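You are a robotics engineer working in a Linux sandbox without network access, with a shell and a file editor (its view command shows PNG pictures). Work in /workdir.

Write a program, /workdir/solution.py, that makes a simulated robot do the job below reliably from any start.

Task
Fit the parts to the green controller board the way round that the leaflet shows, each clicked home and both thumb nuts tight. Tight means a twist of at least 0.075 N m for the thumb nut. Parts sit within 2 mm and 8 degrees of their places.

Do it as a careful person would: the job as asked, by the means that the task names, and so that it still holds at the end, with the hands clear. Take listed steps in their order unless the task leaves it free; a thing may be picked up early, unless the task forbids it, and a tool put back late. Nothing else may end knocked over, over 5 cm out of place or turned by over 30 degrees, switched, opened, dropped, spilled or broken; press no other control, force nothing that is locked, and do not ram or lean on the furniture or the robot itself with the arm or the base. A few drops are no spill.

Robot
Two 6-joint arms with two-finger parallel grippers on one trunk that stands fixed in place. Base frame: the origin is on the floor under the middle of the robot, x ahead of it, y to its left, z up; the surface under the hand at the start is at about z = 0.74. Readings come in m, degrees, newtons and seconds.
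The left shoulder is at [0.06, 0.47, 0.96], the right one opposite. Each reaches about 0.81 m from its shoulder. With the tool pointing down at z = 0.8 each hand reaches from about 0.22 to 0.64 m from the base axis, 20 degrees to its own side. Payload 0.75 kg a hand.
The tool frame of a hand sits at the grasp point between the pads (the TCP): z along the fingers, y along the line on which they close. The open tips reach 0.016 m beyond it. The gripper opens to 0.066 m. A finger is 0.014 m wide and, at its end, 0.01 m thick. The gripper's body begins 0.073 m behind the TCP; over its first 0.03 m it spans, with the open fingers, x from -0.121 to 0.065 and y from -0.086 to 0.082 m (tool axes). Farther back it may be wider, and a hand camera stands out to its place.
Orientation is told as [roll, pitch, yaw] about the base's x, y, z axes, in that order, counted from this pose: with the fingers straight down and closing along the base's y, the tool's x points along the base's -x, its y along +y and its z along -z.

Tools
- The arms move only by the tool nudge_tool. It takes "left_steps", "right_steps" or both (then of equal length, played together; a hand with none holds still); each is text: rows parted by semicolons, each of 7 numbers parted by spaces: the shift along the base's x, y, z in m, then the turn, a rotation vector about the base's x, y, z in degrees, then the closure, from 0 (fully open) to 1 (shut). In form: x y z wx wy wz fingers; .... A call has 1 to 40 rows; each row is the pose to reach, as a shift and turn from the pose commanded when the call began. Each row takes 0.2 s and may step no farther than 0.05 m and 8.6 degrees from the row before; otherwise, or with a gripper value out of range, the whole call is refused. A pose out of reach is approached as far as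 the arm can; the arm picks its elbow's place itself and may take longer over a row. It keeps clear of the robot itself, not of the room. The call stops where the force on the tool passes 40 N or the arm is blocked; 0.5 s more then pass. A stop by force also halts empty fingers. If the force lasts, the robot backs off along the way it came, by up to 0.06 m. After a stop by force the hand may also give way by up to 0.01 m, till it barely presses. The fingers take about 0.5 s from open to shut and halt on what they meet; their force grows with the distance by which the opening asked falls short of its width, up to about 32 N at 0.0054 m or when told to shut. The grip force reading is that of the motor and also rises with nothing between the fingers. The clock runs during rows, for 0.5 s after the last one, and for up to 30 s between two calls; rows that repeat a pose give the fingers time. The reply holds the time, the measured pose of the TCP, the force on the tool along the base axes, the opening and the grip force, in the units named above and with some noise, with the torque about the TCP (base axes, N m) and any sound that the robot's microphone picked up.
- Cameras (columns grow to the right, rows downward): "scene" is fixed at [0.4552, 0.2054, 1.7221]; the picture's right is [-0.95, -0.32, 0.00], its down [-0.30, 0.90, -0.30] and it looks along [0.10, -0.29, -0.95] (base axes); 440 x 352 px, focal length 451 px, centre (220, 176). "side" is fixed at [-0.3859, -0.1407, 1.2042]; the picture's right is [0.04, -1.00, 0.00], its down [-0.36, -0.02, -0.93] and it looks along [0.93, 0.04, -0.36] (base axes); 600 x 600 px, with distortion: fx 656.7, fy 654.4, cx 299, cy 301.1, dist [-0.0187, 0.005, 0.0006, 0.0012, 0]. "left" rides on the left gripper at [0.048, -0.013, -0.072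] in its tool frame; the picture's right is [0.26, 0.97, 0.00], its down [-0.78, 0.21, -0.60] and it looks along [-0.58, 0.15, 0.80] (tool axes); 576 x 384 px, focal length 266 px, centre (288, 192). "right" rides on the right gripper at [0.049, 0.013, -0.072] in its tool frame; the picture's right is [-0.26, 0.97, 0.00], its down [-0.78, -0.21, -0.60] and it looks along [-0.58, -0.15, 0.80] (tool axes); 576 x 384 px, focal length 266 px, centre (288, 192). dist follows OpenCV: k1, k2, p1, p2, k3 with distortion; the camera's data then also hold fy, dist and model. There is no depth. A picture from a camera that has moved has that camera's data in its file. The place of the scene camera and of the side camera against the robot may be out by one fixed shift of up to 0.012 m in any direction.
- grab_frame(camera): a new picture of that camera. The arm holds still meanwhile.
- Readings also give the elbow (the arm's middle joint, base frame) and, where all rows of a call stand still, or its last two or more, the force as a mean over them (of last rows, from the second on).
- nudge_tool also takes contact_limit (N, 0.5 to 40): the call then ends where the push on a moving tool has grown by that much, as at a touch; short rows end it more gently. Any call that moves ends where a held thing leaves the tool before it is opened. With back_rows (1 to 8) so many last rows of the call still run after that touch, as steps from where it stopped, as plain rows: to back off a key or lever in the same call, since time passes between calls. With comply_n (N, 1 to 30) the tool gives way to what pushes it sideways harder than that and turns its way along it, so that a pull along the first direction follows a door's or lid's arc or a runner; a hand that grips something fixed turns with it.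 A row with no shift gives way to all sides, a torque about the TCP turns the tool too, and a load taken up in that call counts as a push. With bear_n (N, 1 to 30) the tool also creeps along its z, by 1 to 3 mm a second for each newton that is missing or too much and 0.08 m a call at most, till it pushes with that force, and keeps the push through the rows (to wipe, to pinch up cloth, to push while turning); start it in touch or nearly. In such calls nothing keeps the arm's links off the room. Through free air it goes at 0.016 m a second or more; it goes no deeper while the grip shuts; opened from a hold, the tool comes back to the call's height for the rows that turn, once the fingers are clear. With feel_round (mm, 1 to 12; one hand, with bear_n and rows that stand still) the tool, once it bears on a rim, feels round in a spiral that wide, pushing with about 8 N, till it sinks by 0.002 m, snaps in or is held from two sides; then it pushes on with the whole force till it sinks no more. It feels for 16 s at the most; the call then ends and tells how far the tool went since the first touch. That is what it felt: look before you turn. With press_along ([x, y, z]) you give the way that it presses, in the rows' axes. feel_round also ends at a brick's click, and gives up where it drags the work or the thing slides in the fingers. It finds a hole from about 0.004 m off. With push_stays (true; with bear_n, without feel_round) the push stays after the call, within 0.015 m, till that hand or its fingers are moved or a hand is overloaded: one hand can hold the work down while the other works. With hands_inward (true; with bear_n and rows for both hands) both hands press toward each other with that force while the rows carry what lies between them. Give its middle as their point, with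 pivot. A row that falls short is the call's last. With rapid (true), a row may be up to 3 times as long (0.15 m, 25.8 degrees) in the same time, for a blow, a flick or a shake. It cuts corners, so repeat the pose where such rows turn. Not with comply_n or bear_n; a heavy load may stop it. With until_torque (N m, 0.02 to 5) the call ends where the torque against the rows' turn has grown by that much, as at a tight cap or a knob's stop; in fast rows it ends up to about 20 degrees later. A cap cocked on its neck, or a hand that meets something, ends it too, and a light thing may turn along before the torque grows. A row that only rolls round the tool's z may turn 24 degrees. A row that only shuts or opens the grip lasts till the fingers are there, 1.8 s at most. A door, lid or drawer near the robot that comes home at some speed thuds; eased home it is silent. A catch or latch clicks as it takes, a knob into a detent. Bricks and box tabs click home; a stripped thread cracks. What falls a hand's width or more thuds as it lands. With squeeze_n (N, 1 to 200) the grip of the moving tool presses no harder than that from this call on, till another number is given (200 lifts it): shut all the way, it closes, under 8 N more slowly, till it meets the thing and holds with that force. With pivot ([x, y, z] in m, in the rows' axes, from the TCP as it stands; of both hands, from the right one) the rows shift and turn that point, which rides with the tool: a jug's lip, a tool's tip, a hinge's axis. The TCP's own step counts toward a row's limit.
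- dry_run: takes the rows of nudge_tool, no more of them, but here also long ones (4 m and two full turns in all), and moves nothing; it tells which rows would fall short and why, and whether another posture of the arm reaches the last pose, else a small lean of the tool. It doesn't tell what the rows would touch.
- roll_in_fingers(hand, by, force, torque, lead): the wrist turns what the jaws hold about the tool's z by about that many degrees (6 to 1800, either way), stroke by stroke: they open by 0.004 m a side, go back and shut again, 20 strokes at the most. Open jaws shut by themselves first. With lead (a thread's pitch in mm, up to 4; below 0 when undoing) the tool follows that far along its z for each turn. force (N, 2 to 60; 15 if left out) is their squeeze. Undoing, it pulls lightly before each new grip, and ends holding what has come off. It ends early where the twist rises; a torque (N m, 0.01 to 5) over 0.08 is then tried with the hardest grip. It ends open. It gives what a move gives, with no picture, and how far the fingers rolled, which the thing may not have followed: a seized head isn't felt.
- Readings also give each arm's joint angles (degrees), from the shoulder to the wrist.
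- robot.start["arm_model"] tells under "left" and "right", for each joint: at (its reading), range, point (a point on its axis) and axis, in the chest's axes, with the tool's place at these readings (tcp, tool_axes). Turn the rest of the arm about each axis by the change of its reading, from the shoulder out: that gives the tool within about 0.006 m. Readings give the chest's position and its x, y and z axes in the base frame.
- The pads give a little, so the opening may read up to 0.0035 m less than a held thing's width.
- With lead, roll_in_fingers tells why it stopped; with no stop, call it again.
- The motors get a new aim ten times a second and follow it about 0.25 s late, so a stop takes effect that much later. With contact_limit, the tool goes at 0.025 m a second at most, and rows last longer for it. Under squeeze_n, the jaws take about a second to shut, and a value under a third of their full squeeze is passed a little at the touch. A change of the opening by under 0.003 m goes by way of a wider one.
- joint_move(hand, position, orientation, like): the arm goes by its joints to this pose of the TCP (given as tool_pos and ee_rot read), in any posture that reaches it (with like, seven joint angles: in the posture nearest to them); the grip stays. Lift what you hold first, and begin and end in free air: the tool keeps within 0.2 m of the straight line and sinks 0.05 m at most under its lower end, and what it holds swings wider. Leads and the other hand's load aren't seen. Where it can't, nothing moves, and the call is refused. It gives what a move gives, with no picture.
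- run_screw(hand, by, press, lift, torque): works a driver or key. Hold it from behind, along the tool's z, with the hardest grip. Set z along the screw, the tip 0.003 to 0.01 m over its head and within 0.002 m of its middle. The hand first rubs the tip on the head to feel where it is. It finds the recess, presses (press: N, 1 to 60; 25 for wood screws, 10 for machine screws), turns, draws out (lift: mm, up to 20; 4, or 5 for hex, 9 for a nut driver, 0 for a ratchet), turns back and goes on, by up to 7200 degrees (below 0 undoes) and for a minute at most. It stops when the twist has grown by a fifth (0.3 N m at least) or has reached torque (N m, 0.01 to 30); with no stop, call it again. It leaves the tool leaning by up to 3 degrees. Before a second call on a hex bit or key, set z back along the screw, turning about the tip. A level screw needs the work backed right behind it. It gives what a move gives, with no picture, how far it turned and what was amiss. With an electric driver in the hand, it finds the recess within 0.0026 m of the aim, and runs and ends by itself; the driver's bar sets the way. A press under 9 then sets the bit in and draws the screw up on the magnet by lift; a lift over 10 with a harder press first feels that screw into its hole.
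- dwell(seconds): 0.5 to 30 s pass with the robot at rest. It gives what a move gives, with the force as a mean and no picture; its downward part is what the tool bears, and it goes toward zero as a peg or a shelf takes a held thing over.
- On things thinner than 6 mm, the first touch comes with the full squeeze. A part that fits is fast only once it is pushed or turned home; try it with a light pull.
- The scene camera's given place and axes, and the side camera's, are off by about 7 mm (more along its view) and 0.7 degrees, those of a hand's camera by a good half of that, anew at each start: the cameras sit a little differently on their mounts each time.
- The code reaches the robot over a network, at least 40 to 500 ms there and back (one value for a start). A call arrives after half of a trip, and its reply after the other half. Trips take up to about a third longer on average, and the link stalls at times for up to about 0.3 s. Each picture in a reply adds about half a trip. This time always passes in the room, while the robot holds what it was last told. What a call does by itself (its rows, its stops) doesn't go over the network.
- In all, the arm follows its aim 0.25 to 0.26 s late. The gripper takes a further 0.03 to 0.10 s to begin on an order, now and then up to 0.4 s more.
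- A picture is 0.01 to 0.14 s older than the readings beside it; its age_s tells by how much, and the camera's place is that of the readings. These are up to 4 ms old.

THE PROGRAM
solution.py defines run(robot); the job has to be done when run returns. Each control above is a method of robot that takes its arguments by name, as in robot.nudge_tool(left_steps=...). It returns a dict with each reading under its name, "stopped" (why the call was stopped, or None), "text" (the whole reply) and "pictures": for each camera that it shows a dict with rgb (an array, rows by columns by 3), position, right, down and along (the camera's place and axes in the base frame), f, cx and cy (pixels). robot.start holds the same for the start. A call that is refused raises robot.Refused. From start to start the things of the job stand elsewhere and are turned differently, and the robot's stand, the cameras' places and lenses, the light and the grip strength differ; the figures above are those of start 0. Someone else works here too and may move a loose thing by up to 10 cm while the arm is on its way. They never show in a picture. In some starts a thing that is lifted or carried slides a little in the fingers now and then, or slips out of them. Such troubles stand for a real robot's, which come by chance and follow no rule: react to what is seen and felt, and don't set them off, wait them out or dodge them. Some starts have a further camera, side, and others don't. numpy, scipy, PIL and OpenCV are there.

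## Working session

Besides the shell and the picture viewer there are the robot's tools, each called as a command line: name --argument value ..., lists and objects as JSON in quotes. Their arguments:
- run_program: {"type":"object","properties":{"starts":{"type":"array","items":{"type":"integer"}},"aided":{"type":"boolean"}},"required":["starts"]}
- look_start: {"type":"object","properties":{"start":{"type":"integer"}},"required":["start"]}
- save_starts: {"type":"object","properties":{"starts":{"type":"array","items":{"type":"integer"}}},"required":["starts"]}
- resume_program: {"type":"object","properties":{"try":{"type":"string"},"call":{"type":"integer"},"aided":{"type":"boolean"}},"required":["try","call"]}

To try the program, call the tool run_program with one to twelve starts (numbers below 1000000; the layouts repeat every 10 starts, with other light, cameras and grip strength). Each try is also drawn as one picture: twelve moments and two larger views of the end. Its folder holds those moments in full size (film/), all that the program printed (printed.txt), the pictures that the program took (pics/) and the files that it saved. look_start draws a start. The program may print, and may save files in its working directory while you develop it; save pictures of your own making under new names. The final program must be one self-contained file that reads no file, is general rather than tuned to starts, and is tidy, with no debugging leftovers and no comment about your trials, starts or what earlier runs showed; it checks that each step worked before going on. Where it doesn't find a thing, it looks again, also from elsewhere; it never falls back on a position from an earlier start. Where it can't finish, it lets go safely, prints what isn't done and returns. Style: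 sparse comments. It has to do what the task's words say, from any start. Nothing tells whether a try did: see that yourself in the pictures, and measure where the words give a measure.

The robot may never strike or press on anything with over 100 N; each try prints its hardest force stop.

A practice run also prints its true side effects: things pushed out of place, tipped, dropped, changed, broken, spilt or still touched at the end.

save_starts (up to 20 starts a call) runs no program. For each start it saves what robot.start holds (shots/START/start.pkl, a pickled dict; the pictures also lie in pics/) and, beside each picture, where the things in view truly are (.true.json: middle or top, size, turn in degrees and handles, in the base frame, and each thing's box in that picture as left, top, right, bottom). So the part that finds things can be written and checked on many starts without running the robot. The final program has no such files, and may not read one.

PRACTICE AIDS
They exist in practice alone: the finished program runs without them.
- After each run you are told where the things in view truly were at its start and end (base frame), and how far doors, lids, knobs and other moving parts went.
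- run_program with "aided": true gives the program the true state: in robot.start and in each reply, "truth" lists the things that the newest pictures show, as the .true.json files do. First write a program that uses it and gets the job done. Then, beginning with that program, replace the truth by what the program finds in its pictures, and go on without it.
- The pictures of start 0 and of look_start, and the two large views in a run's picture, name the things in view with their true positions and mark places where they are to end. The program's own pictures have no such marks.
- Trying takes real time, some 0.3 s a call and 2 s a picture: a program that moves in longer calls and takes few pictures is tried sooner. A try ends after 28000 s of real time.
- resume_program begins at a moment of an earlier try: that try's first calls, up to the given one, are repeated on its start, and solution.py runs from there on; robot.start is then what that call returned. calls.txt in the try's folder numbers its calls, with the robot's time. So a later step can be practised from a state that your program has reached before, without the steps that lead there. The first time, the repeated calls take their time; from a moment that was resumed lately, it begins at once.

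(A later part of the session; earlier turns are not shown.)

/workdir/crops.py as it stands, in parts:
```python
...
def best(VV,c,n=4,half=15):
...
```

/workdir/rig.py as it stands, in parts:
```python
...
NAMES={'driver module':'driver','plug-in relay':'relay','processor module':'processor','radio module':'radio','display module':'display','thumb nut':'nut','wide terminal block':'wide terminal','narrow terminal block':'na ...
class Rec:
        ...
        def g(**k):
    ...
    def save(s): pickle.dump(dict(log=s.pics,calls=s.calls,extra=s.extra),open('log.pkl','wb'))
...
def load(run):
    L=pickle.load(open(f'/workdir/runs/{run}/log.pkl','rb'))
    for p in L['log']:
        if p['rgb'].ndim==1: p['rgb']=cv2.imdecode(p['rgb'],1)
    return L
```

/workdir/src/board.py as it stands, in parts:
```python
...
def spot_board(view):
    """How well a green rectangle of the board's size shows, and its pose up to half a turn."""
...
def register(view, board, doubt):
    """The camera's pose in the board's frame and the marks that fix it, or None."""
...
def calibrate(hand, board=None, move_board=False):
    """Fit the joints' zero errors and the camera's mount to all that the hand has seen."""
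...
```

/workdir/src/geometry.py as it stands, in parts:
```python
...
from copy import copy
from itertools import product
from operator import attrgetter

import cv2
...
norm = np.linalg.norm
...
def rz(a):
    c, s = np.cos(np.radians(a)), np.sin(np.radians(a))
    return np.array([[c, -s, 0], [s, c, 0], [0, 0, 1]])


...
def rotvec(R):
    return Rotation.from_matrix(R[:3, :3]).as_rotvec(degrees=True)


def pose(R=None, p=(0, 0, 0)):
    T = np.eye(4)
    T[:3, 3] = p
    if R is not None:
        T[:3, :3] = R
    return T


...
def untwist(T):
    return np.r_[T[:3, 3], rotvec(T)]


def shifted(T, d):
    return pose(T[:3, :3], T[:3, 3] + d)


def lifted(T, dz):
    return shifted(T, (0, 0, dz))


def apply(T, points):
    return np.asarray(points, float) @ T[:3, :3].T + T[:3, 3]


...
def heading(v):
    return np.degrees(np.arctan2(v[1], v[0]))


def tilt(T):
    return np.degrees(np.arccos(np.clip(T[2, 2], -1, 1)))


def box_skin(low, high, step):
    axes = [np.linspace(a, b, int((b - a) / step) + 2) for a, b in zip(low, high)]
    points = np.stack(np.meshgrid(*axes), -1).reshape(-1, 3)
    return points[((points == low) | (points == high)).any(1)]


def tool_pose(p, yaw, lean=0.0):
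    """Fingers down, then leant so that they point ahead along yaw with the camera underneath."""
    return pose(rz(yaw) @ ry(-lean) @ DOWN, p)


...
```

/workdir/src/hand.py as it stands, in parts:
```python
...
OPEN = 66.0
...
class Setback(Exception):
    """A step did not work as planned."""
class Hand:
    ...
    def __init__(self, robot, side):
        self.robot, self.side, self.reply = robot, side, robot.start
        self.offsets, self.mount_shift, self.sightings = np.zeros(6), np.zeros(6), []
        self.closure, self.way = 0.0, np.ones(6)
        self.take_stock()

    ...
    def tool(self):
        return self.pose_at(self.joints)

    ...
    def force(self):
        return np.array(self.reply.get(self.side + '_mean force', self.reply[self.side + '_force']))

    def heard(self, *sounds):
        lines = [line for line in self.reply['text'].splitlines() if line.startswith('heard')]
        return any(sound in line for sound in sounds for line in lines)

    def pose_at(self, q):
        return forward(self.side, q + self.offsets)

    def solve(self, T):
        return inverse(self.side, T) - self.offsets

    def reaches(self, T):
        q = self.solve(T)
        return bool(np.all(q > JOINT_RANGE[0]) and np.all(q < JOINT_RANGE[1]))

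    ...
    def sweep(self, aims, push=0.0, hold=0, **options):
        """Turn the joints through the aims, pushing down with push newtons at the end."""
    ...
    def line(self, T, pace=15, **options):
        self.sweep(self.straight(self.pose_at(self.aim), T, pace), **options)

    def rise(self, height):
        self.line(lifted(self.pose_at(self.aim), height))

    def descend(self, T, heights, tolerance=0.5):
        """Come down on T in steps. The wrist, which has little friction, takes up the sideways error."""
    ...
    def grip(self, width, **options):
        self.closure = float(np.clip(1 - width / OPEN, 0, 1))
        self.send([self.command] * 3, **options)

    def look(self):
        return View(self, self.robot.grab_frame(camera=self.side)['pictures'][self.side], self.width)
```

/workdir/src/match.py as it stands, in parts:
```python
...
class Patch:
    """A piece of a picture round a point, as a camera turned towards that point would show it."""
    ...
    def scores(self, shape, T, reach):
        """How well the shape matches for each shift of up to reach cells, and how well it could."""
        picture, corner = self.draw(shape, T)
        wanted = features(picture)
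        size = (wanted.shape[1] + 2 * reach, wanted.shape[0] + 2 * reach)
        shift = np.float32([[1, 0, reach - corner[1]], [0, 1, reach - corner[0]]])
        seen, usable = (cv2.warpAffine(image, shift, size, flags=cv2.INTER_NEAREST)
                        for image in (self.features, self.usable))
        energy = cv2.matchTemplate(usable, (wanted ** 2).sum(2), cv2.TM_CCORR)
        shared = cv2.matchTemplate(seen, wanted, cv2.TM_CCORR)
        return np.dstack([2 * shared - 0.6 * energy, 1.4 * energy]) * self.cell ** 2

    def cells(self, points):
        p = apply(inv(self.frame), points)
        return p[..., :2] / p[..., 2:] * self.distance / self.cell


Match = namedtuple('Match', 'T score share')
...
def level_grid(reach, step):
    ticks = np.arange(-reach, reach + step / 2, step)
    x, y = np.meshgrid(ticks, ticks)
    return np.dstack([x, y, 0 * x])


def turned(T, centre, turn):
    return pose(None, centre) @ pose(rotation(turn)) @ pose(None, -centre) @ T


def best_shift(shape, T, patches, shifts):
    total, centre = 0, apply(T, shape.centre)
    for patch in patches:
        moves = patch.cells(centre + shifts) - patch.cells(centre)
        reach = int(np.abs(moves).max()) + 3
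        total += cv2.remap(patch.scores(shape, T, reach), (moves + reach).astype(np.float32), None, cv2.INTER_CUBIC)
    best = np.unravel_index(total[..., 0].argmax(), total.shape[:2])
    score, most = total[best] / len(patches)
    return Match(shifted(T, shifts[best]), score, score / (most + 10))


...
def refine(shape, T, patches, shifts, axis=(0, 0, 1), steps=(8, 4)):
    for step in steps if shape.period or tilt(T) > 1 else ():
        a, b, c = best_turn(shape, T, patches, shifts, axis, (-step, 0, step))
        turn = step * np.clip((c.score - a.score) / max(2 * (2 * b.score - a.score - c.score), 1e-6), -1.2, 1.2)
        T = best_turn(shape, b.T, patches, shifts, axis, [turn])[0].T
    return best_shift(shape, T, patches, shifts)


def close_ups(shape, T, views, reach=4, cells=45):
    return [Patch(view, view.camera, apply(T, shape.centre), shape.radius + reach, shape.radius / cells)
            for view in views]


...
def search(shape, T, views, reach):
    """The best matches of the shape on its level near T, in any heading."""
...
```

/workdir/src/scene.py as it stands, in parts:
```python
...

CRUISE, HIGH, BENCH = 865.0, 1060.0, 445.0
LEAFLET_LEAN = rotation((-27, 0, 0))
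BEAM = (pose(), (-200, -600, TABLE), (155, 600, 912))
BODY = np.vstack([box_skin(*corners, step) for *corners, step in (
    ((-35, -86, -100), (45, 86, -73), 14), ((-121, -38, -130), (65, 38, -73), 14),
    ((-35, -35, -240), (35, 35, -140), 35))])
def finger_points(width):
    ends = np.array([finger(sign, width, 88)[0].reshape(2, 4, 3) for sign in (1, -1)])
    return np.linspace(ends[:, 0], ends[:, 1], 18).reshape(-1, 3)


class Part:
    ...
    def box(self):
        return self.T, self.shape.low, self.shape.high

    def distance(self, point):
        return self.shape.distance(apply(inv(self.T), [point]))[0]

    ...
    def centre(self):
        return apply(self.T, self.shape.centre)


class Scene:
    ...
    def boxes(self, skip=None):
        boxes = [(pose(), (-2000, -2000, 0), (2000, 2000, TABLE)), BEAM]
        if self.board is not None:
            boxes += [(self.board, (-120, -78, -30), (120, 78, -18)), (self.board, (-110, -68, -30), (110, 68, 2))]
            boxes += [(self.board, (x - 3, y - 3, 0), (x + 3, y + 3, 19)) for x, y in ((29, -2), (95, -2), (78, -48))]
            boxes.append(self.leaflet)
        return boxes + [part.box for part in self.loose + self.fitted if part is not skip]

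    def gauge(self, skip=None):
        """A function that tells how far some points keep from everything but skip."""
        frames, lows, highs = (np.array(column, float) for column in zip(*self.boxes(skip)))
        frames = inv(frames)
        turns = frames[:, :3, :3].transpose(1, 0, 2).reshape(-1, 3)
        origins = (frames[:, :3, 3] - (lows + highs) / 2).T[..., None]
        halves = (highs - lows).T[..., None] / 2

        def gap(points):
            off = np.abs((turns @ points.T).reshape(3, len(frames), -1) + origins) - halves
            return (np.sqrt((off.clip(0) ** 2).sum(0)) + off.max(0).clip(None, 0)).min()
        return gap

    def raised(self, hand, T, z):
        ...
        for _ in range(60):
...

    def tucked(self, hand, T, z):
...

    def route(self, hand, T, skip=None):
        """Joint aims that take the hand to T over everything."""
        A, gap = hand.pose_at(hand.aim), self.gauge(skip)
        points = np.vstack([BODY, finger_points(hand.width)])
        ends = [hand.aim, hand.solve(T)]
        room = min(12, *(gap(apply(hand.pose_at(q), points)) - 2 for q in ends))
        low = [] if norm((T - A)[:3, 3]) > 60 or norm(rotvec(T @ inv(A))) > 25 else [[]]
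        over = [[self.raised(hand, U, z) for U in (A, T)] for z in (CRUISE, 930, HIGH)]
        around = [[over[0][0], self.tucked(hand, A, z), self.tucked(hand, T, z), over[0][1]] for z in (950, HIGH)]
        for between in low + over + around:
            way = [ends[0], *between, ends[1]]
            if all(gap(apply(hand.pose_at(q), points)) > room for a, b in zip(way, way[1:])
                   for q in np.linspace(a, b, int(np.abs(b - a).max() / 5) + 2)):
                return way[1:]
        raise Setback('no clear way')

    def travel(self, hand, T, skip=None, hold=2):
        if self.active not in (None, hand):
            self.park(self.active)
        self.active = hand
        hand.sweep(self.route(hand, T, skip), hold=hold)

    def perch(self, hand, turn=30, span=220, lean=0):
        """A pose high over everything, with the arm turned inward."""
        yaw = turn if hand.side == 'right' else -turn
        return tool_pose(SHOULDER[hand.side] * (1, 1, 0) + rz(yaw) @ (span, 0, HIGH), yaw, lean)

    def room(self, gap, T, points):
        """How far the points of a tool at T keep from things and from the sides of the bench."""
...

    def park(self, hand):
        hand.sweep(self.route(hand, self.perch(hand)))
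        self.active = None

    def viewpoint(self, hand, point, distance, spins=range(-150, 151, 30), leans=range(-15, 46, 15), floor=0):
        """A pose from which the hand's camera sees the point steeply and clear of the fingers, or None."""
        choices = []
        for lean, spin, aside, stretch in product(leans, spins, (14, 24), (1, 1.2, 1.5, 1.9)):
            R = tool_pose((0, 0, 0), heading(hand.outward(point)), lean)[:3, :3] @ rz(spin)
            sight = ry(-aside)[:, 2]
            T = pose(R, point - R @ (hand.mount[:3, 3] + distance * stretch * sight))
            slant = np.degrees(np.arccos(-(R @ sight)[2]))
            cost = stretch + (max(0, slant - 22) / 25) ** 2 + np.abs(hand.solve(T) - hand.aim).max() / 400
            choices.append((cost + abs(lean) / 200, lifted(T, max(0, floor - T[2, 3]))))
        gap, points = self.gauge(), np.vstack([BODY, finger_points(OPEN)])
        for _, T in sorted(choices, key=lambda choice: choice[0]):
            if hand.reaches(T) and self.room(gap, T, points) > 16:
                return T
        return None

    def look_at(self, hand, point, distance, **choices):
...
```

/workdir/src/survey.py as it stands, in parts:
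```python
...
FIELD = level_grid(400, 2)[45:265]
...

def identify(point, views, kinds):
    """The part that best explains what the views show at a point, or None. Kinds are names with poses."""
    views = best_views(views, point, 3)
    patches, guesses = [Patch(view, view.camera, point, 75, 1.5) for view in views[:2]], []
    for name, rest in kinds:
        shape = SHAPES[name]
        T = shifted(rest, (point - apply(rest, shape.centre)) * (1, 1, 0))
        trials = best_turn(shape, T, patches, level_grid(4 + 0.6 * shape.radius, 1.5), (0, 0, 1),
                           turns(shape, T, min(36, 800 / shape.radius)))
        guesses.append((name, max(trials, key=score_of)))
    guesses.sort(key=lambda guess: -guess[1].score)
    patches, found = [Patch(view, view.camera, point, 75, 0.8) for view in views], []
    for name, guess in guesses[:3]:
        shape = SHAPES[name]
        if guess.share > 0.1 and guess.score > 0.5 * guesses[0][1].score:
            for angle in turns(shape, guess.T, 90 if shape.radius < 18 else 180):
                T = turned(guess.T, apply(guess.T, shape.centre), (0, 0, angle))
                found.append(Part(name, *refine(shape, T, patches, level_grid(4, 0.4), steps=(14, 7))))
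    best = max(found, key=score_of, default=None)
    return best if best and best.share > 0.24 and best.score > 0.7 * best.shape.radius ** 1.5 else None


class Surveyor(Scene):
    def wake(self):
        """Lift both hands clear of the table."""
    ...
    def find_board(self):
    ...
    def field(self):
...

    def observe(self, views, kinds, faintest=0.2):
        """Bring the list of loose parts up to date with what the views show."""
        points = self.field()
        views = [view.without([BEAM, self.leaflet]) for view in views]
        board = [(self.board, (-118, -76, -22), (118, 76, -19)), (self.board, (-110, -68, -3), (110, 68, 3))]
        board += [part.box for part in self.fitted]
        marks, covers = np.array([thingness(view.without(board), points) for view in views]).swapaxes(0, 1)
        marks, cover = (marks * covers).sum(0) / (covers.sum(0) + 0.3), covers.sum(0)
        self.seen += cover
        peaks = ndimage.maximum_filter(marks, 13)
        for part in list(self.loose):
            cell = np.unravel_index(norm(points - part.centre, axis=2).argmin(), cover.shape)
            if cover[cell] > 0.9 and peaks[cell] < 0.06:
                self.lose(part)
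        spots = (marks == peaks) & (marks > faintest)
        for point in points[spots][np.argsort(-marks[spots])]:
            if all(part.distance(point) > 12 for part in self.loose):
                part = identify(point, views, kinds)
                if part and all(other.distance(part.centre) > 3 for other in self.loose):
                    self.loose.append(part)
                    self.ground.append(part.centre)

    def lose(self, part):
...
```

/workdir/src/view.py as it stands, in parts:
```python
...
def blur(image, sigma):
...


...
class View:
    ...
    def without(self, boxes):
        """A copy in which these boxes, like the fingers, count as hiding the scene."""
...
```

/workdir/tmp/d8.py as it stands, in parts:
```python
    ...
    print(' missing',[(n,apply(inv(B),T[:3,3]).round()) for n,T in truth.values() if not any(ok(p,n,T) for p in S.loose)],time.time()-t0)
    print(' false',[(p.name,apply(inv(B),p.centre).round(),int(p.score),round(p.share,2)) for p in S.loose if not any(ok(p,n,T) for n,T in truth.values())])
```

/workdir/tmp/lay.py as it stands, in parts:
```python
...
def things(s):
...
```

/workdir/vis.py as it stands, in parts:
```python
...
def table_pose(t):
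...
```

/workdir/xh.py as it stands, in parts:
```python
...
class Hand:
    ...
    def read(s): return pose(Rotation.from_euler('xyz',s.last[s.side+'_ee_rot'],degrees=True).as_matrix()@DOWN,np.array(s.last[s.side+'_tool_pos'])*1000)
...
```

```bash
cd /workdir; python - <<'EOF'
s=open('src/match.py').read()
a=s.index("        energy = cv2.matchTemplate(usable"); b=s.index("    def cells(self")
s=s[:a]+'''        shared, energy = (np.dstack([cv2.matchTemplate(*pair, cv2.TM_CCORR) for pair in pairs]) for pairs in (
            zip(np.dsplit(seen, 2), np.dsplit(wanted, 2)),
            [(usable, (half ** 2).sum(2)) for half in np.dsplit(wanted, 2)]))
        return np.dstack([(2 * shared - 0.6 * energy).sum(2), shared[..., 1], energy[..., 1]]) * self.cell ** 2

'''+s[b:]
s=s.replace('"""How well the shape matches for each shift of up to reach cells, and how well it could."""','"""For each shift of up to reach cells: the match, the edges found and the edges expected."""')
s=s.replace('''    score, most = total[best] / len(patches)
    return Match(shifted(T, shifts[best]), score, score / (most + 10))''','''    score, found, expected = total[best] / len(patches)
    return Match(shifted(T, shifts[best]), score, found / (expected + 8))''')
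open('src/match.py','w').write(s)
s=open('src/survey.py').read()
s=s.replace("best.share > 0.24 and best.score > 0.7 * best.shape.radius ** 1.5","best.share > 0.1 and best.score > 20")
open('src/survey.py','w').write(s)
s=open('tmp/d8.py').read()
s=s.replace("round(p.share,2)","round(float(p.share),2)")+"    print(' true',' '.join('%s:%d:%.2f'%(p.name[:3],p.score,p.share) for p in S.loose if any(ok(p,n,T) for n,T in truth.values())))\n"
open('tmp/d8.py','w').write(s)
EOF
python tmp/d8.py
```

```text
012_start6 leaflet 84.60000000000002 0.3500000000000006 -132.0 324.0 3.7417213916778564
 missing [('relay', array([321., -54., -23.]))] 28.1125807762146
 false [('relay', array([ 178., -279.,   -7.]), 405, 0.26), ('relay', array([ -12., -278.,   -7.]), 396, 0.22)]
 true dri:181:0.67 rad:341:0.74 nut:303:0.81 pro:755:0.72 fus:303:0.74 nut:268:0.69 dis:702:0.82 dri:120:0.55 wid:347:0.75 dri:137:0.62 rel:307:0.73 nar:219:0.70 kno:47:0.49
013_start10 leaflet 103.30000000000007 -17.000000000000004 -354.0 102.0 4.2670605182647705
 missing [] 20.629433155059814
 false [('relay', array([ -47., -283.,   -7.]), 61, 0.53)]
 true wid:265:0.64 nut:291:0.84 rad:307:0.72 fus:323:0.79 nut:184:0.78 rel:500:0.67 rel:484:0.69 dis:689:0.80 nar:172:0.67 dri:86:0.49 dri:81:0.48 dri:141:0.56 kno:93:0.73 pro:98:0.56
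013_start13 leaflet 114.0 -8.000000000000005 -158.0 284.0 2.3558566570281982
 missing [('knob', array([ 145., -229.,  -22.]))] 26.839942932128906
 false [('knob', array([ 245., -155.,  -14.]), 46, 0.52), ('knob', array([ 187., -186.,  -14.]), 26, 0.42), ('relay', array([  37., -289.,   -7.]), 111, 0.18), ('relay', array([  19., -308.,   -7.]), 309, 0.23), ('relay', array([  -6., -281.,   -7.]), 174, 0.29)]
 true pro:654:0.73 nut:276:0.85 nut:267:0.78 rel:398:0.49 nar:197:0.74 rel:516:0.73 dis:782:0.82 rad:337:0.77 dri:132:0.62 fus:239:0.76 dri:86:0.54 wid:317:0.68 dri:136:0.65
013_start15 leaflet 90.70000000000005 -0.6499999999999997 -138.0 318.0 4.203105926513672
 missing [('driver', array([-171., -227.,  -23.]))] 18.110334634780884
 false [('relay', array([  76., -289.,   -7.]), 334, 0.22)]
 true nut:268:0.80 pro:617:0.68 fus:273:0.73 rad:322:0.71 nut:266:0.75 wid:355:0.75 rel:681:0.71 dis:805:0.80 nar:185:0.70 dri:114:0.62 rel:729:0.74 dri:103:0.54 kno:99:0.77
013_start18 leaflet 139.29999999999995 -15.649999999999997 -150.0 300.0 2.6277801990509033
 missing [('radio', array([-249., -232.,  -23.]))] 17.09616231918335
 false [('relay', array([ -32., -283.,   -7.]), 75, 0.43)]
 true fus:257:0.72 nar:223:0.77 pro:624:0.66 rel:570:0.68 nut:226:0.86 dri:128:0.52 dri:107:0.48 rel:528:0.78 wid:241:0.70 nut:237:0.59 dis:644:0.77 dri:114:0.59 kno:84:0.65
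```

```bash
cd /workdir; python - <<'EOF'
s=open('src/survey.py').read()
s=s.replace("best.share > 0.1 and best.score > 20","best.share > 0.38 and best.score > 0.12 * best.shape.radius ** 2")
s=s.replace('''                    self.ground.append(part.centre)
''','''                    if part.share > 0.55 and part.score > 0.3 * part.shape.radius ** 2:
                        self.ground.append(part.centre[:2])
''')
s+='''
    def look_round(self, aims, spins=range(-150, 151, 30)):
        views = []
        for point in aims:
            for hand in sorted(self.hands, key=lambda hand: hand is not self.main):
                view = hand.sightings and self.look_at(hand, point, 240, spins=spins)
                if view:
                    views.append(view)
                    break
        return views

    def survey(self):
        aims = [(200, -10), (190, -170), (0, -130), (0, -230), (-190, -170), (-190, -10)]
        self.observe(self.look_round([apply(self.board, (x, y, -10)) for x, y in aims]), upright(SHAPES))

    def seek(self, name):
        """Look over the least known parts of the table until such a part turns up."""
        points, views = self.field(), []
        x, y = FIELD[..., 0], FIELD[..., 1]
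        behind = apply(inv(self.leaflet[0]), points)[..., 1] > -15
        likely = (np.abs(x) < 360) & (y > -280) & (points[..., 0] > 175) & ~(behind & (y > 60))
        likely &= np.maximum(np.abs(x) - 122, np.abs(y) - 80) > 0
        for attempt in range(24):
            if any(part.name == name for part in self.loose):
                return
            need = blur(np.float32(likely * np.exp(-1.5 * self.seen)), 25)
            aim = points[np.unravel_index((need * likely).argmax(), need.shape)]
            spins = [(spin + 90 * attempt + 180) % 360 - 180 for spin in (-30, 0, 30)]
            fresh = self.look_round([aim], spins) or self.look_round([aim])
            self.seen = self.seen + 0.7 * (norm(points - aim, axis=2) < 60)
            if fresh:
                views = views[-1:] + fresh
                self.observe(views, upright(SHAPES), 0.2)
                self.observe(views, upright([name]), 0.08)
        raise Setback('no %s was found' % name)
'''
s=s.replace('''def identify(''','''def upright(names):
    return [(name, pose(None, (0, 0, TABLE))) for name in names]


def identify(''')
open('src/survey.py','w').write(s)
EOF
cat > src/plan.py <<'EOF'
from survey import *

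# For each kind of part: the height of the fingertips, the top of the gripped faces, and how far it goes in.
Fit = namedtuple('Fit', 'tips top depth')
FITS = {'driver': Fit(6.3, 10.1, 6), 'relay': Fit(15, 26, 7), 'processor': Fit(6.3, 10.1, 6),
        'radio': Fit(6.3, 10.1, 6), 'display': Fit(6.3, 10.1, 8), 'nut': Fit(7, 13, 7),
        'wide terminal': Fit(11, 21, 8), 'narrow terminal': Fit(11, 21, 8), 'fuse': Fit(12.5, 22, 10),
        'knob': Fit(5, 15, 12)}
PAD = np.array([(x, 0, 15.6 - up) for up in np.arange(0, 16, 0.5) for x in np.arange(-7, 12, 0.2)
                if -1.5 - 0.36 * up <= x <= 8.2 + 0.2 * up])
Grasp = namedtuple('Grasp', 'hold width cost')
Plan = namedtuple('Plan', 'cost hand part grasp goal')


@lru_cache(None)
def grasps(name):
    """Poses of the tool in the part's frame, with the pads flat on two opposite faces."""
    shape, fit, found = SHAPES[name], FITS[name], []
    for yaw, lean in product(range(0, 360, 90 if shape.period else 20), range(-48, 55, 6)):
        sides = (shape.corners @ rz(yaw))[:, 1]
        pad = apply(tool_pose((0, 0, 0), 0, lean), PAD)
        height = fit.tips - pad[:, 2].min()
        along = apply(pose(rz(-yaw)), shape.centre)[0] - pad[pad[:, 2] + height < fit.top, 0].mean()
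        hold = tool_pose(rz(yaw) @ (along, (sides.max() + sides.min()) / 2, height), yaw, lean)
        if np.ptp(sides) < 50:
            found.append(Grasp(hold, np.ptp(sides), (lean / 25) ** 2 + (fit.top < 11 and yaw % 180 > 0)))
    return found


def strain(hand, T):
    """How awkward it is for the arm to come down on a pose; infinite if it can't."""
    if not (hand.reaches(T) and hand.reaches(lifted(T, 35))):
        return np.inf
    q = hand.solve(T)
    return (max(0, 48 - q[2]) / 12) ** 2 + (max(0, 30 - q[4]) / 10) ** 2 + (q[5] / 300) ** 2


class Planner(Surveyor):
    def crowding(self, gap, T, width):
        """How tight it is for the tool to come down on a pose; infinite if it would touch something."""
        fingers, body = (min(self.room(gap, lifted(T, height), points) for height in (0, 15, 35))
                         for points in (finger_points(width), BODY))
        return (2.5 / fingers) ** 2 + (12 / body) ** 2 if fingers > 1 and body > 4 else np.inf

    def effort(self, hand, gap, place, grasp):
        T = place @ grasp.hold
        cost = strain(hand, T)
        return cost + self.crowding(gap, T, grasp.width + 8) if cost < np.inf else cost

    def spots(self):
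        """Places that are surely on the table."""
        corners = apply(self.board, [(x, y, 0) for x in (-115, 115) for y in (-75, 75)])[:, :2]
        hull = ConvexHull(np.vstack([corners, *self.ground])).equations
        points = self.field()[::12, ::12][self.seen[::12, ::12] > 0.5] * (1, 1, 0) + (0, 0, TABLE)
        return points[(points[:, :2] @ hull[:, :2].T + hull[:, 2]).max(1) < 0]

    def plan(self, part, seat):
        """The easiest way to bring a part to its seat, if need be by way of a free spot on the table."""
        gap, shape = self.gauge(part), part.shape
        seats = [seat @ pose(rz(turn)) for turn in range(0, 360, shape.period or 20)]
        options = grasps(part.name)
        picks = {hand: [grasp.cost + self.effort(hand, gap, part.T, grasp) for grasp in options] for hand in self.hands}
        fits = [min(((self.effort(self.main, gap, goal, grasp), goal) for goal in seats), key=itemgetter(0))
                if shape.period or grasp.hold[1, 1] > 0.99 else (np.inf, None) for grasp in options]
        raise NotImplementedError
EOF
```

```text
(no output)
```

```bash
cd /workdir; python - <<'EOF'
s=open('src/geometry.py').read()
s=s.replace("from itertools import product\nfrom operator import attrgetter\n","from functools import lru_cache\nfrom itertools import product\nfrom operator import attrgetter\n")
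open('src/geometry.py','w').write(s)
s=open('src/scene.py').read()
s=s.replace('''    def gauge(self, skip=None):
        """A function that tells how far some points keep from everything but skip."""
        frames, lows, highs = (np.array(column, float) for column in zip(*self.boxes(skip)))''','''    def gauge(self, skip=None, table=True):
        """A function that tells how far some points keep from everything but skip."""
        frames, lows, highs = (np.array(column, float) for column in zip(*self.boxes(skip)[0 if table else 1:]))''')
s=s.replace('''            if hand.reaches(T) and self.room(gap, T, points) > 16:
''','''            sight = np.linspace(point + (0, 0, 40), (T @ hand.mount)[:3, 3], 12)[2:]
            if hand.reaches(T) and self.room(gap, T, points) > 16 and gap(sight) > 14:
''')
open('src/scene.py','w').write(s)
s=open('src/plan.py').read()
s=s.replace("Plan = namedtuple('Plan', 'cost hand part grasp goal')","Plan = namedtuple('Plan', 'cost hand grasp start goal final')\ncost_of = attrgetter('cost')\nChoice = namedtuple('Choice', 'cost grasp place')")
s=s.replace("range(0, 360, 90 if shape.period else 20)","range(0, shape.period or 1, 90)")
a=s.index("    def effort(self"); b=s.index("    def spots(self")
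s=s[:a]+'''    def choose(self, hand, gap, shape, place, grasp):
        """The cost of a grasp on a part at a place, with the part turned the best way if it is symmetric."""
        places = [place @ pose(rz(turn)) for turn in range(0, 360, shape.period or 20)]
        best = Choice(np.inf, grasp, place)
        for cost, _, place in sorted((strain(hand, T @ grasp.hold), i, T) for i, T in enumerate(places)):
            if cost + 0.5 < best.cost:
                cost += self.crowding(gap, place @ grasp.hold, grasp.width + 8)
                best = min(best, Choice(cost, grasp, place), key=cost_of)
        return best

'''+s[b:]
a=s.index("    def plan(self")
s=s[:a]+'''    def plan(self, part, seat):
        """The easiest next move of a part: to its seat, or first to a free spot on the table."""
        gap, shape = self.gauge(part), part.shape
        picks = {hand: [self.choose(hand, gap, shape, part.T, grasp) for grasp in grasps(part.name)]
                 for hand in self.hands}
        fits = [self.choose(self.main, gap, shape, seat, grasp) for grasp in grasps(part.name)]
        if part.name == 'nut':
            fits = [fit._replace(cost=fit.cost + ((180 - tilt(fit.grasp.hold)) / 2.5) ** 4) for fit in fits]
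        best = min((Plan(pick.cost + pick.grasp.cost + fit.cost, self.main, pick.grasp, pick.place, fit.place, True)
                    for pick, fit in zip(picks[self.main], fits)), key=cost_of)
        fit = min(fits, key=lambda fit: fit.cost + fit.grasp.cost)
        for hand in (self.main, self.helper):
            pick = min(picks[hand], key=lambda pick: pick.cost + pick.grasp.cost)
            cost = pick.cost + pick.grasp.cost + fit.cost + fit.grasp.cost + (5 if hand is self.main else 9)
            if cost < best.cost:
                extra, stage = self.staging(part, gap, hand, pick.grasp, fit.grasp)
                best = min(best, Plan(cost + extra, hand, pick.grasp, pick.place, stage, False), key=cost_of)
        return best

    def staging(self, part, gap, hand, first, second):
        """A pose on the table where one hand can leave the part and the main hand can take it up."""
        apart, options = self.gauge(part, table=False), []
        for spot in self.spots():
            free = apart(spot[None] + (0, 0, 5)) - part.shape.radius
            if free > 10:
                for yaw in range(0, 360, 20):
                    T = pose(rz(yaw), spot)
                    options.append((strain(hand, T @ first.hold) + 10 / free + norm(spot - part.centre) / 500, T))
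        best = (np.inf, None)
        for cost, T in sorted(options, key=lambda option: option[0]):
            if cost + 0.7 < best[0]:
                cost += self.choose(self.main, gap, part.shape, T, second).cost
            if cost + 0.5 < best[0]:
                best = min(best, (cost + self.crowding(gap, T @ first.hold, first.width + 8), T),
                           key=lambda option: option[0])
        return best
'''
open('src/plan.py','w').write(s)
EOF
cat > tmp/p1.py <<'EOF'
import sys; sys.path.insert(0,'/workdir'); sys.path.insert(0,'/workdir/tmp')
from vis import *
from plan import *
from lay import things
B={0:(512,-227,-135.3),1:(500,-210,-135),2:(500,-240,-135),3:(476,-194,-135.6),4:(526,207,-90),5:(524,203,-90.3),6:(582,-157,-135),7:(525,210,-90),8:(511,-227,-135),9:(530,-190,-135)}
SEATS=[('driver',-84,47,2.5),('driver',-44,47,2.5),('driver',-4,47,2.5),('relay',42,47,2.5),('relay',88,47,2.5),('processor',-72,2,2.5),('radio',-16,2,2.5),('display',62,-2,2.5),('nut',29,-2,12.6),('nut',95,-2,12.6),('wide terminal',-82,-48,0),('narrow terminal',-34,-48,0),('fuse',18,-48,0),('knob',78,-48,7)]
class R: start=pickle.load(open('/workdir/shots/0/start.pkl','rb'))
def scene(s):
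    S=Planner(R); S.board=pose(rz(B[s][2]),(*B[s][:2],762.5)); S.main,S.helper=S.hands[::1 if B[s][2]>-100 else -1]
    for t in things(s):
        if t['name']=='controller leaflet':
            c=np.array(t['centre'])*1000; S.leaflet=(pose(rz(t['yaw']),c)@pose(LEAFLET_LEAN,(0,-96.5,-133)),(-225,0,0),(225,100,300))
        elif t['name'] in NAMES: S.loose.append(Part(NAMES[t['name']],table_pose(t)))
    S.ground=[p.centre[:2] for p in S.loose]; S.seen=np.ones(FIELD.shape[:2]); return S
def lean_of(g): return round(180-tilt(g.hold))*int(np.sign(g.hold[2,0]+1e-9))*-1
if __name__=='__main__':
  for s in map(int,sys.argv[1:]):
    S=scene(s); t0=time.time(); out=[]
    for name,*p in SEATS:
        seat=S.board@pose(None,p)
        for k in range(3):
            c=[(S.plan(q,seat),q) for q in S.loose if q.name==name]
            if not c: out.append(name+' absent'); break
            pl,q=min(c,key=lambda c:c[0].cost)
            out.append('%s%s:%.1f/%d%s'%('' if pl.final else pl.hand.side[0].upper()+'>',name[:3],pl.cost,lean_of(pl.grasp),' @%s'%q.centre[:2].round() if pl.cost>20 else ''))
            if pl.cost==np.inf: S.loose.remove(q); break
            q.T=pl.goal
            if pl.final: S.loose.remove(q); S.fitted.append(q); break
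    print(s,'%.0fs'%(time.time()-t0),' '.join(out),flush=True)
EOF
(python tmp/p1.py 0 1 2 3 4 > tmp/a.txt & python tmp/p1.py 5 6 7 8 9 > tmp/b.txt; wait); cat tmp/a.txt tmp/b.txt
```

```text
0 16s R>dri:8.2/-12 dri:0.9/12 dri:6.7/18 R>dri:8.1/30 dri:3.6/18 rel:0.5/-6 rel:1.4/6 L>pro:22.7/48 @[626.  21.] pro:3.8/30 rad:0.4/0 dis:0.6/0 nut:5.9/0 R>nut:15.1/42 nut:6.1/0 wid:0.4/6 nar:0.2/0 R>fus:8.4/36 fus:0.3/6 kno:0.5/0
1 14s dri:1.5/18 dri:2.0/12 L>dri:13.1/30 dri:1.2/18 rel:0.2/0 rel:inf/-48 @[ 445. -166.] pro:0.9/-6 rad:inf/-48 @[629. -66.] dis:0.5/0 nut:6.8/0 R>nut:15.0/42 nut:5.8/0 L>wid:10.4/6 wid:0.2/6 nar:0.3/-6 fus:0.2/0 kno:0.5/0
2 19s dri:0.5/6 dri:3.8/30 dri:inf/-48 @[ 674. -132.] rel:0.3/0 rel:0.5/0 L>pro:12.4/18 pro:0.4/0 rad:1.2/-12 dis:0.5/0 R>nut:12.6/24 nut:5.9/0 R>nut:14.2/36 nut:6.4/0 wid:0.4/-6 nar:0.3/0 fus:1.8/30 kno:0.5/0
3 11s dri:0.6/6 dri:2.8/-24 L>dri:10.5/0 dri:1.8/12 rel:0.6/0 R>rel:12.9/54 rel:0.5/0 pro:inf/-48 @[651. -75.] rad:0.9/6 dis:0.4/0 nut:5.9/0 nut:6.1/0 wid:0.5/6 nar:0.3/0 fus:0.3/0 kno:1.4/-18Traceback (most recent call last):
  File "/workdir/tmp/p1.py", line 22, in <module>
    c=[(S.plan(q,seat),q) for q in S.loose if q.name==name]
        ~~~~~~^^^^^^^^
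  File "/workdir/src/plan.py", line 66, in plan
    gap, shape = self.gauge(part), part.shape
                 ~~~~~~~~~~^^^^^^
  File "/workdir/src/scene.py", line 50, in gauge
    frames, lows, highs = (np.array(column, float) for column in zip(*self.boxes(skip)[0 if table else 1:]))
                                                                 ~~~^^^^^^^^^^^^^^^^^^^^^^^^^^^^^^^^^^^^^^^
TypeError: 'NoneType' object is not iterable
Traceback (most recent call last):
  File "/workdir/tmp/p1.py", line 22, in <module>
    c=[(S.plan(q,seat),q) for q in S.loose if q.name==name]
        ~~~~~~^^^^^^^^
  File "/workdir/src/plan.py", line 66, in plan
    gap, shape = self.gauge(part), part.shape
                 ~~~~~~~~~~^^^^^^
  File "/workdir/src/scene.py", line 50, in gauge
    frames, lows, highs = (np.array(column, float) for column in zip(*self.boxes(skip)[0 if table else 1:]))
                                                                 ~~~^^^^^^^^^^^^^^^^^^^^^^^^^^^^^^^^^^^^^^^
TypeError: 'NoneType' object is not iterable
```

```bash
cd /workdir; python - <<'EOF'
s=open('src/scene.py').read()
a=s.index("    def route(self"); b=s.index("    def perch(self")
s=s[:a]+'''    def route(self, hand, T):
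        """Joint aims that take the hand, and what it holds, to T over everything."""
        A, gap = hand.pose_at(hand.aim), self.gauge()
        points = np.vstack([BODY, finger_points(hand.width)])
        if hand.load:
            points = np.vstack([points, apply(hand.load.T, box_skin(*hand.load.box[1:], 12))])
        ends = [hand.aim, hand.solve(T)]
        room = min(12, *(gap(apply(hand.pose_at(q), points)) - 2 for q in ends))
        low = [[]] if min(A[2, 3], T[2, 3]) > CARRY - 5 or norm((T - A)[:3, 3]) < 40 else []
        over = [[self.raised(hand, U, z) for U in (A, T)] for z in (CARRY, 870, 930, HIGH)]
        around = [[over[1][0], self.tucked(hand, A, z), self.tucked(hand, T, z), over[1][1]] for z in (950, HIGH)]
        for between in low + over + around:
            way = [ends[0], *between, ends[1]]
            if all(gap(apply(hand.pose_at(q), points)) > room for a, b in zip(way, way[1:])
                   for q in np.linspace(a, b, int(np.abs(b - a).max() / 3) + 2)):
                return way[1:]
        raise Setback('no clear way')

    def travel(self, hand, T):
        if self.active not in (None, hand):
            self.park(self.active)
        self.active = hand
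        way = self.route(hand, T)
        if hand.tool[2, 3] < CARRY - 10 and len(way) > 1:
            hand.line(hand.pose_at(way.pop(0)))
        last = way.pop() if T[2, 3] < CARRY - 10 and len(way) > 1 else None
        hand.sweep(way, hold=2 if last is None else 0)
        if last is not None:
            hand.line(T, hold=2)

'''+s[b:]
s=s.replace("CRUISE, HIGH, BENCH = 865.0,","CARRY, HIGH, BENCH = 845.0,")
s=s.replace("        hand.sweep(self.route(hand, self.perch(hand)))\n        self.active = None","        self.active = hand\n        self.travel(hand, self.perch(hand))\n        self.active = None")
open('src/scene.py','w').write(s)
s=open('src/hand.py').read()
s=s.replace("self.closure, self.way = 0.0, np.ones(6)","self.closure, self.way, self.load = 0.0, np.ones(6), None")
open('src/hand.py','w').write(s)
s=open('src/plan.py').read()
s=s.replace("'nut': Fit(7, 13, 7)","'nut': Fit(8, 13, 6.5)")
a=s.index("    def choose(self"); b=s.index("    def spots(self")
s=s[:a]+'''    def choose(self, hand, gap, shape, place, grasp, skews=(0,)):
        """The cost of a grasp on a part at a place, which may count as turned by its symmetry or by a skew."""
        options = []
        for turn, skew in product(range(0, 360, shape.period or 20), skews if shape.period else (0,)):
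            T = turned(place @ pose(rz(turn)), apply(place, shape.centre), (0, 0, skew))
            options.append((Choice(strain(hand, T @ grasp.hold) + (skew / 7) ** 2, grasp, T), abs(skew) / 2))
        best = Choice(np.inf, grasp, place)
        for choice, wider in sorted(options, key=lambda option: option[0].cost):
            if choice.cost + 0.5 < best.cost:
                cost = choice.cost + self.crowding(gap, choice.place @ grasp.hold, grasp.width + 8 + wider)
                best = min(best, choice._replace(cost=cost), key=cost_of)
        return best

'''+s[b:]
s=s.replace('''        picks = {hand: [self.choose(hand, gap, shape, part.T, grasp) for grasp in grasps(part.name)]
                 for hand in self.hands}
''','''        picks = [self.choose(self.main, gap, shape, part.T, grasp) for grasp in grasps(part.name)]
''').replace("zip(picks[self.main], fits)","zip(picks, fits)")
s=s.replace('''        for hand in (self.main, self.helper):
            pick = min(picks[hand], key=lambda pick: pick.cost + pick.grasp.cost)
            cost = pick.cost + pick.grasp.cost + fit.cost + fit.grasp.cost + (5 if hand is self.main else 9)
''','''        for hand, toll in ((self.main, 5), (self.helper, 9)):
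            if fit.cost + fit.grasp.cost + toll > best.cost:
                break
            pick = min((self.choose(hand, gap, shape, part.T, grasp, range(-40, 41, 10)) for grasp in grasps(part.name)),
                       key=lambda pick: pick.cost + pick.grasp.cost)
            cost = pick.cost + pick.grasp.cost + fit.cost + fit.grasp.cost + toll
''')
open('src/plan.py','w').write(s)
EOF
cat > src/work.py <<'EOF'
from plan import *

# The leaflet's order, with each part's seat in the board's frame.
STEPS = [('driver', -84, 47, 2.5), ('driver', -44, 47, 2.5), ('driver', -4, 47, 2.5),
         ('relay', 42, 47, 2.5), ('relay', 88, 47, 2.5), ('processor', -72, 2, 2.5), ('radio', -16, 2, 2.5),
         ('display', 62, -2, 2.5), ('nut', 29, -2, 12.6), ('nut', 95, -2, 12.6),
         ('wide terminal', -82, -48, 0), ('narrow terminal', -34, -48, 0), ('fuse', 18, -48, 0), ('knob', 78, -48, 7)]


def note(*things):
    pass


def tag(text):
    pass


def found(match, shape):
    return match.share > 0.35 and match.score > 0.06 * shape.radius ** 2


def squared(held, grasp, shape):
    """A part's pose in the tool's frame once the pads have centred it and turned it parallel."""
    ideal = inv(grasp.hold)
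    centre = apply(ideal, shape.centre)
    pitched = turned(ideal, centre, rotvec(held @ grasp.hold) * (0, 1, 0))
    return shifted(pitched, (apply(held, shape.centre) - centre) * (1, 0, 1))


class Fitter(Planner):
    def inspect(self, part):
        """Look at a loose part and its neighbours from close by."""
        hands = [hand for hand in self.hands if hand.sightings]
        hand = min(hands, key=lambda hand: max(norm(part.centre - SHOULDER[hand.side]), 650) + 30 * (hand is self.helper))
        tag('inspect ' + part.name)
        view = self.look_at(hand, part.centre, 135)
        if view is None:
            return []
        view = view.without([BEAM, self.leaflet])
        match = search(part.shape, part.T, [view], 10)[0]
        note('inspect', part.name, match.score, match.share, untwist(inv(part.T) @ match.T)[[0, 1, 5]])
        if found(match, part.shape):
            part.T, part.score, part.share = match
        else:
            self.lose(part)
        self.observe([view], upright(SHAPES), 0.3)
        if part not in self.loose:
            raise Setback('the %s is not where it was' % part.name)
        return [view]

    def opening(self, part, T, grasp):
        """A width at which the fingers pass between a part and its neighbours."""
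        gap = self.gauge(part, table=False)

        def room(width):
            points = np.vstack([apply(lifted(T, height), finger_points(width)) for height in (0, 8)])
            return min(gap(points), part.shape.distance(apply(inv(part.T), points)).min(), 6.5) - width / 1000

        return max(np.arange(grasp.width + 6, OPEN, 2), key=room)

    def sight(self, hand, part, views, reach):
        """Correct a part's pose by a new picture; the earlier ones help if it has stayed put."""
        view = hand.look().without([BEAM, self.leaflet])
        match = refine(part.shape, part.T, close_ups(part.shape, part.T, [view], 8), level_grid(reach, 0.2))
        change = untwist(inv(part.T) @ match.T)
        note('  sight', match.score, match.share, change[[0, 1, 5]])
        if not found(match, part.shape) or norm(change[:2]) > reach - 0.5 or abs(change[5]) > 9:
            raise Setback('the %s is not where it was' % part.name)
        views = [view] + [old for old in views if old.hand is hand]
        return refine(part.shape, match.T, close_ups(part.shape, match.T, views), level_grid(2, 0.1), steps=(3,)).T

    def pick(self, part, plan, views):
        hand, grasp = plan.hand, plan.grasp
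        hold = inv(part.T) @ plan.start @ grasp.hold
        width = self.opening(part, part.T @ hold, grasp)
        tag('hover ' + part.name)
        hand.grip(width)
        self.travel(hand, lifted(part.T @ hold, 35))
        part.T = self.sight(hand, part, views, 6)
        hand.grip(self.opening(part, part.T @ hold, grasp))
        tag('down ' + part.name)
        error = hand.descend(part.T @ hold, (22, 12, 6, 2.5), 0.7)
        note('  down', error)
        if norm(error) > 2.5:
            raise Setback('the fingers did not get round the %s' % part.name)
        part.T = self.sight(hand, part, views, 3)
        tag('shut ' + part.name)
        before = hand.tool
        hand.grip(0)
        note('  width', hand.width - grasp.width, untwist(inv(before) @ hand.tool))
        if not -2.6 < hand.width - grasp.width < (1 if plan.final else 12):
            hand.grip(width)
            raise Setback('the grip on the %s failed' % part.name)
        held = squared(inv(hand.tool) @ part.T @ hold @ inv(grasp.hold), grasp, part.shape)
        hand.load = Part(part.name, held)
        self.loose.remove(part)
        self.in_hand(hand, hand.look())
        hand.line(hand.pose_at(self.raised(hand, hand.tool, CARRY)))
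        tag('lifted ' + part.name)
        self.in_hand(hand, hand.look())

    def in_hand(self, hand, view):
        load = hand.load
        view = copy(view)
        patch = Patch(view, hand.mount, load.centre, load.shape.radius + 6, load.shape.radius / 45)
        shifts = level_grid(4, 0.1)[..., [0, 2, 1]]
        free = refine(load.shape, load.T, [patch], shifts, (0, 1, 0), (4, 2))
        fixed = best_shift(load.shape, load.T, [patch], shifts[40:41])
        note('  hand', fixed.score, fixed.share, (fixed.T - load.T)[0, 3], 'free', free.score,
             (apply(free.T, load.shape.centre) - load.centre)[[0, 2]], rotvec(free.T @ inv(load.T))[1])

    def release(self, hand, T, spare=8):
        part, hand.load = Part(hand.load.name, T), None
        hand.sweep([hand.joints])
        hand.grip(hand.width + spare)
        hand.rise(30)
        return part

    def set_down(self, plan):
        hand = plan.hand
        tag('stage')
        T = plan.goal @ inv(hand.load.T)
        self.travel(hand, hand.pose_at(self.raised(hand, T, CARRY)))
        hand.line(lifted(T, 20))
        note('  set down', hand.descend(lifted(T, 0.3), (10, 5, 2), 0.8))
        self.loose.append(self.release(hand, plan.goal, 14))

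    def seat_seen(self, hand, view, seat):
        """A seat's pose as the board's print shows it from here."""
        marks = register(view, self.board, 2)
        local = seat if marks is None else view.camera @ inv(marks[0]) @ inv(self.board) @ seat
        note('  board', marks and len(marks[1][0]), untwist(inv(seat) @ local))
        return local if norm((local - seat)[:3, 3]) < 3 else seat

    def present(self, hand, seat):
        """Bring the held part to just above its socket."""
        depth = FITS[hand.load.name].depth
        tag('carry')
        self.travel(hand, hand.pose_at(self.raised(hand, seat @ inv(hand.load.T), CARRY)))
        hand.line(lifted(seat @ inv(hand.load.T), depth + 14), hold=1)
        tag('over ' + hand.load.name)
        view = hand.look()
        seat = self.seat_seen(hand, view, seat)
        self.in_hand(hand, view)
        error = hand.descend(lifted(seat @ inv(hand.load.T), depth + 1.5), (8, 4, 1.5))
        note('  over', error)
        tag('entry ' + hand.load.name)
        hand.look()
        return seat

    def insert(self, hand, seat):
        name = hand.load.name
        seat = self.present(hand, seat)
        depth, start = FITS[name].depth + 1.5, hand.pose_at(hand.aim)
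        tag('push ' + name)
        for share, push in ((0.35, 0), (0.7, 0), (1, 0), (1, 6), (1, 12), (1, 18), (1, 24)):
            hand.sweep([hand.solve(lifted(start, -share * depth))], push, hold=1)
            snapped = hand.heard('snap', 'click')
            note('   ', push, untwist(inv(seat) @ hand.tool @ hand.load.T), hand.force[2], snapped)
            if snapped:
                break
        hand.look()
        self.fitted.append(self.release(hand, seat))
        tag('left ' + name)
        hand.look()

    def screw(self, hand, seat):
        raise NotImplementedError

    def calibrate_helper(self):
        hand = self.helper
        tag('helper')
        x = 40 * np.sign(apply(inv(self.board), SHOULDER[hand.side])[0])
        board = None
        for spins in ((120, 150), (-30, 0, 30), (-120, -150), (-90, 90)):
            view = self.look_at(hand, apply(self.board, (x, -10, 0)), 200, spins=spins)
            if view is None:
                continue
            if board is None:
                seen = spot_board(view)[1]
                seen = seen if seen[:3, 0] @ self.board[:3, 0] > 0 else seen @ pose(rz(180))
            marks = register(view, seen if board is None else board, 12 if board is None else 8)
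            note('helper', marks and len(marks[1][0]))
            if marks:
                hand.sightings.append((view.joints, marks[1]))
                board = calibrate(hand, seen if board is None else board, True)
        if board is None:
            raise Setback('the second hand could not see the board')
        self.join_frames(board)

    def join_frames(self, board):
        """Find both waists' errors from where each arm sees the board."""
        def apart(turns):
            A, B = (turned(T, SHOULDER[hand.side], (0, 0, turn))
                    for T, hand, turn in zip((self.board, board), (self.main, self.helper), turns))
            return np.r_[untwist(inv(A) @ B)[[0, 1, 5]] / (2, 2, 0.3), turns / 2]

        turns = least_squares(apart, np.zeros(2)).x
        note('waists', turns, apart(turns)[:3] * (2, 2, 0.3))
        self.main.offsets[0] += turns[0]
        self.helper.offsets[0] += turns[1]
        change = turned(pose(), SHOULDER[self.main.side], (0, 0, turns[0]))
        self.board, self.leaflet = change @ self.board, (change @ self.leaflet[0], *self.leaflet[1:])
        self.ground = [apply(change, (*point, 0))[:2] for point in self.ground]
        for part in self.loose + self.fitted:
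            part.T = change @ part.T

    def move_on(self, name, place):
        """Move a part of this kind one stage on; true once it is fitted."""
        self.seek(name)
        seat = self.board @ pose(None, place)
        parts = [part for part in self.loose if part.name == name]
        parts = [part for part in parts if part.score > 0.4 * max(map(score_of, parts))]
        plan, part = min(((self.plan(part, seat), part) for part in parts), key=lambda pair: pair[0].cost)
        if plan.hand is self.helper and not self.helper.sightings:
            self.calibrate_helper()
            return False
        views = self.inspect(part)
        plan = self.plan(part, seat)
        note('plan', name, plan.hand.side, plan.final, plan.cost, 180 - tilt(plan.grasp.hold), part.centre)
        if plan.cost == np.inf:
            raise Setback('the %s is out of reach' % name)
        if not plan.hand.sightings:
            return False
        self.pick(part, plan, views)
        if not plan.final:
            self.set_down(plan)
            self.loose[-1].score = 1e4
        elif name == 'nut':
            self.screw(plan.hand, plan.goal)
        else:
            self.insert(plan.hand, plan.goal)
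        return plan.final
EOF
cat >> rig.py <<'EOF'
def fmt(x):
    if isinstance(x,np.ndarray): return '['+' '.join('%.1f'%v for v in x.ravel())+']'
    if isinstance(x,(float,np.floating)): return '%.2f'%x if abs(x)<10 else '%.0f'%x
    return str(x)
def wire(R,*mods):
    f=open('notes.txt','w')
    def note(*a): print(R.n,*map(fmt,a),file=f,flush=True)
    def tag(t): R.tag=t
    for m in mods: m.note=note; m.tag=tag
    return note
def checkpoint(S,R,name):
    hs=[(h,h.robot) for h in S.hands]
    for h,_ in hs: h.robot=None
    keep=[h.reply for h in S.hands]
    for h in S.hands: h.reply={k:v for k,v in h.reply.items() if k!='pictures'}
    pickle.dump((S,R.n),open(f'cp_{name}.pkl','wb'))
    for h,r in hs: h.robot=r
def restore(R,run,name):
    S,n=pickle.load(open(f'/workdir/runs/{run}/cp_{name}.pkl','rb'))
    for h in S.hands: h.robot=R
    R.n=n; R.hands={h.side:h for h in S.hands}; return S
EOF
cat > solution.py <<'EOF'
import sys; sys.path.insert(0,'/workdir')
from rig import *
import work
from work import *
def main(R):
    note=wire(R,work)
    S=Fitter(R); R.hands={h.side:h for h in S.hands}
    R.tag='find'; S.wake(); S.find_board(); A=S.main
    note(A.side,A.offsets,A.mount_shift,S.board[:3,3],heading(S.board[:3,0])); R.extra['board']=S.board; R.extra['main']=A.side
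    R.tag='survey'; S.survey(); note(' '.join('%s:%d'%(p.name[:3],p.score) for p in S.loose))
    for k,(name,*place) in enumerate(STEPS):
        checkpoint(S,R,k); note('STEP',k,name)
        if name=='nut': continue
        for attempt in range(6):
            try:
                if S.move_on(name,place): break
            except Setback as e:
                note('SETBACK',e)
                if S.active.load: return
                S.active.rise(30)
def run(robot):
    R=Rec(robot)
    try: main(R)
    finally: R.save(); print('cpu',time.process_time())
EOF
python -c "import solution"; python tmp/p1.py 3
```

```text
3 19s dri:0.6/6 dri:2.8/-24 L>dri:10.5/0 dri:1.8/12 rel:0.6/0 R>rel:11.4/-36 rel:0.5/0 R>pro:22.5/42 @[651. -75.] pro:0.8/-6 rad:0.9/6 dis:0.4/0 nut:1.6/0 nut:1.9/0 wid:0.5/6 nar:0.3/0 fus:0.3/0 kno:1.4/-18
```

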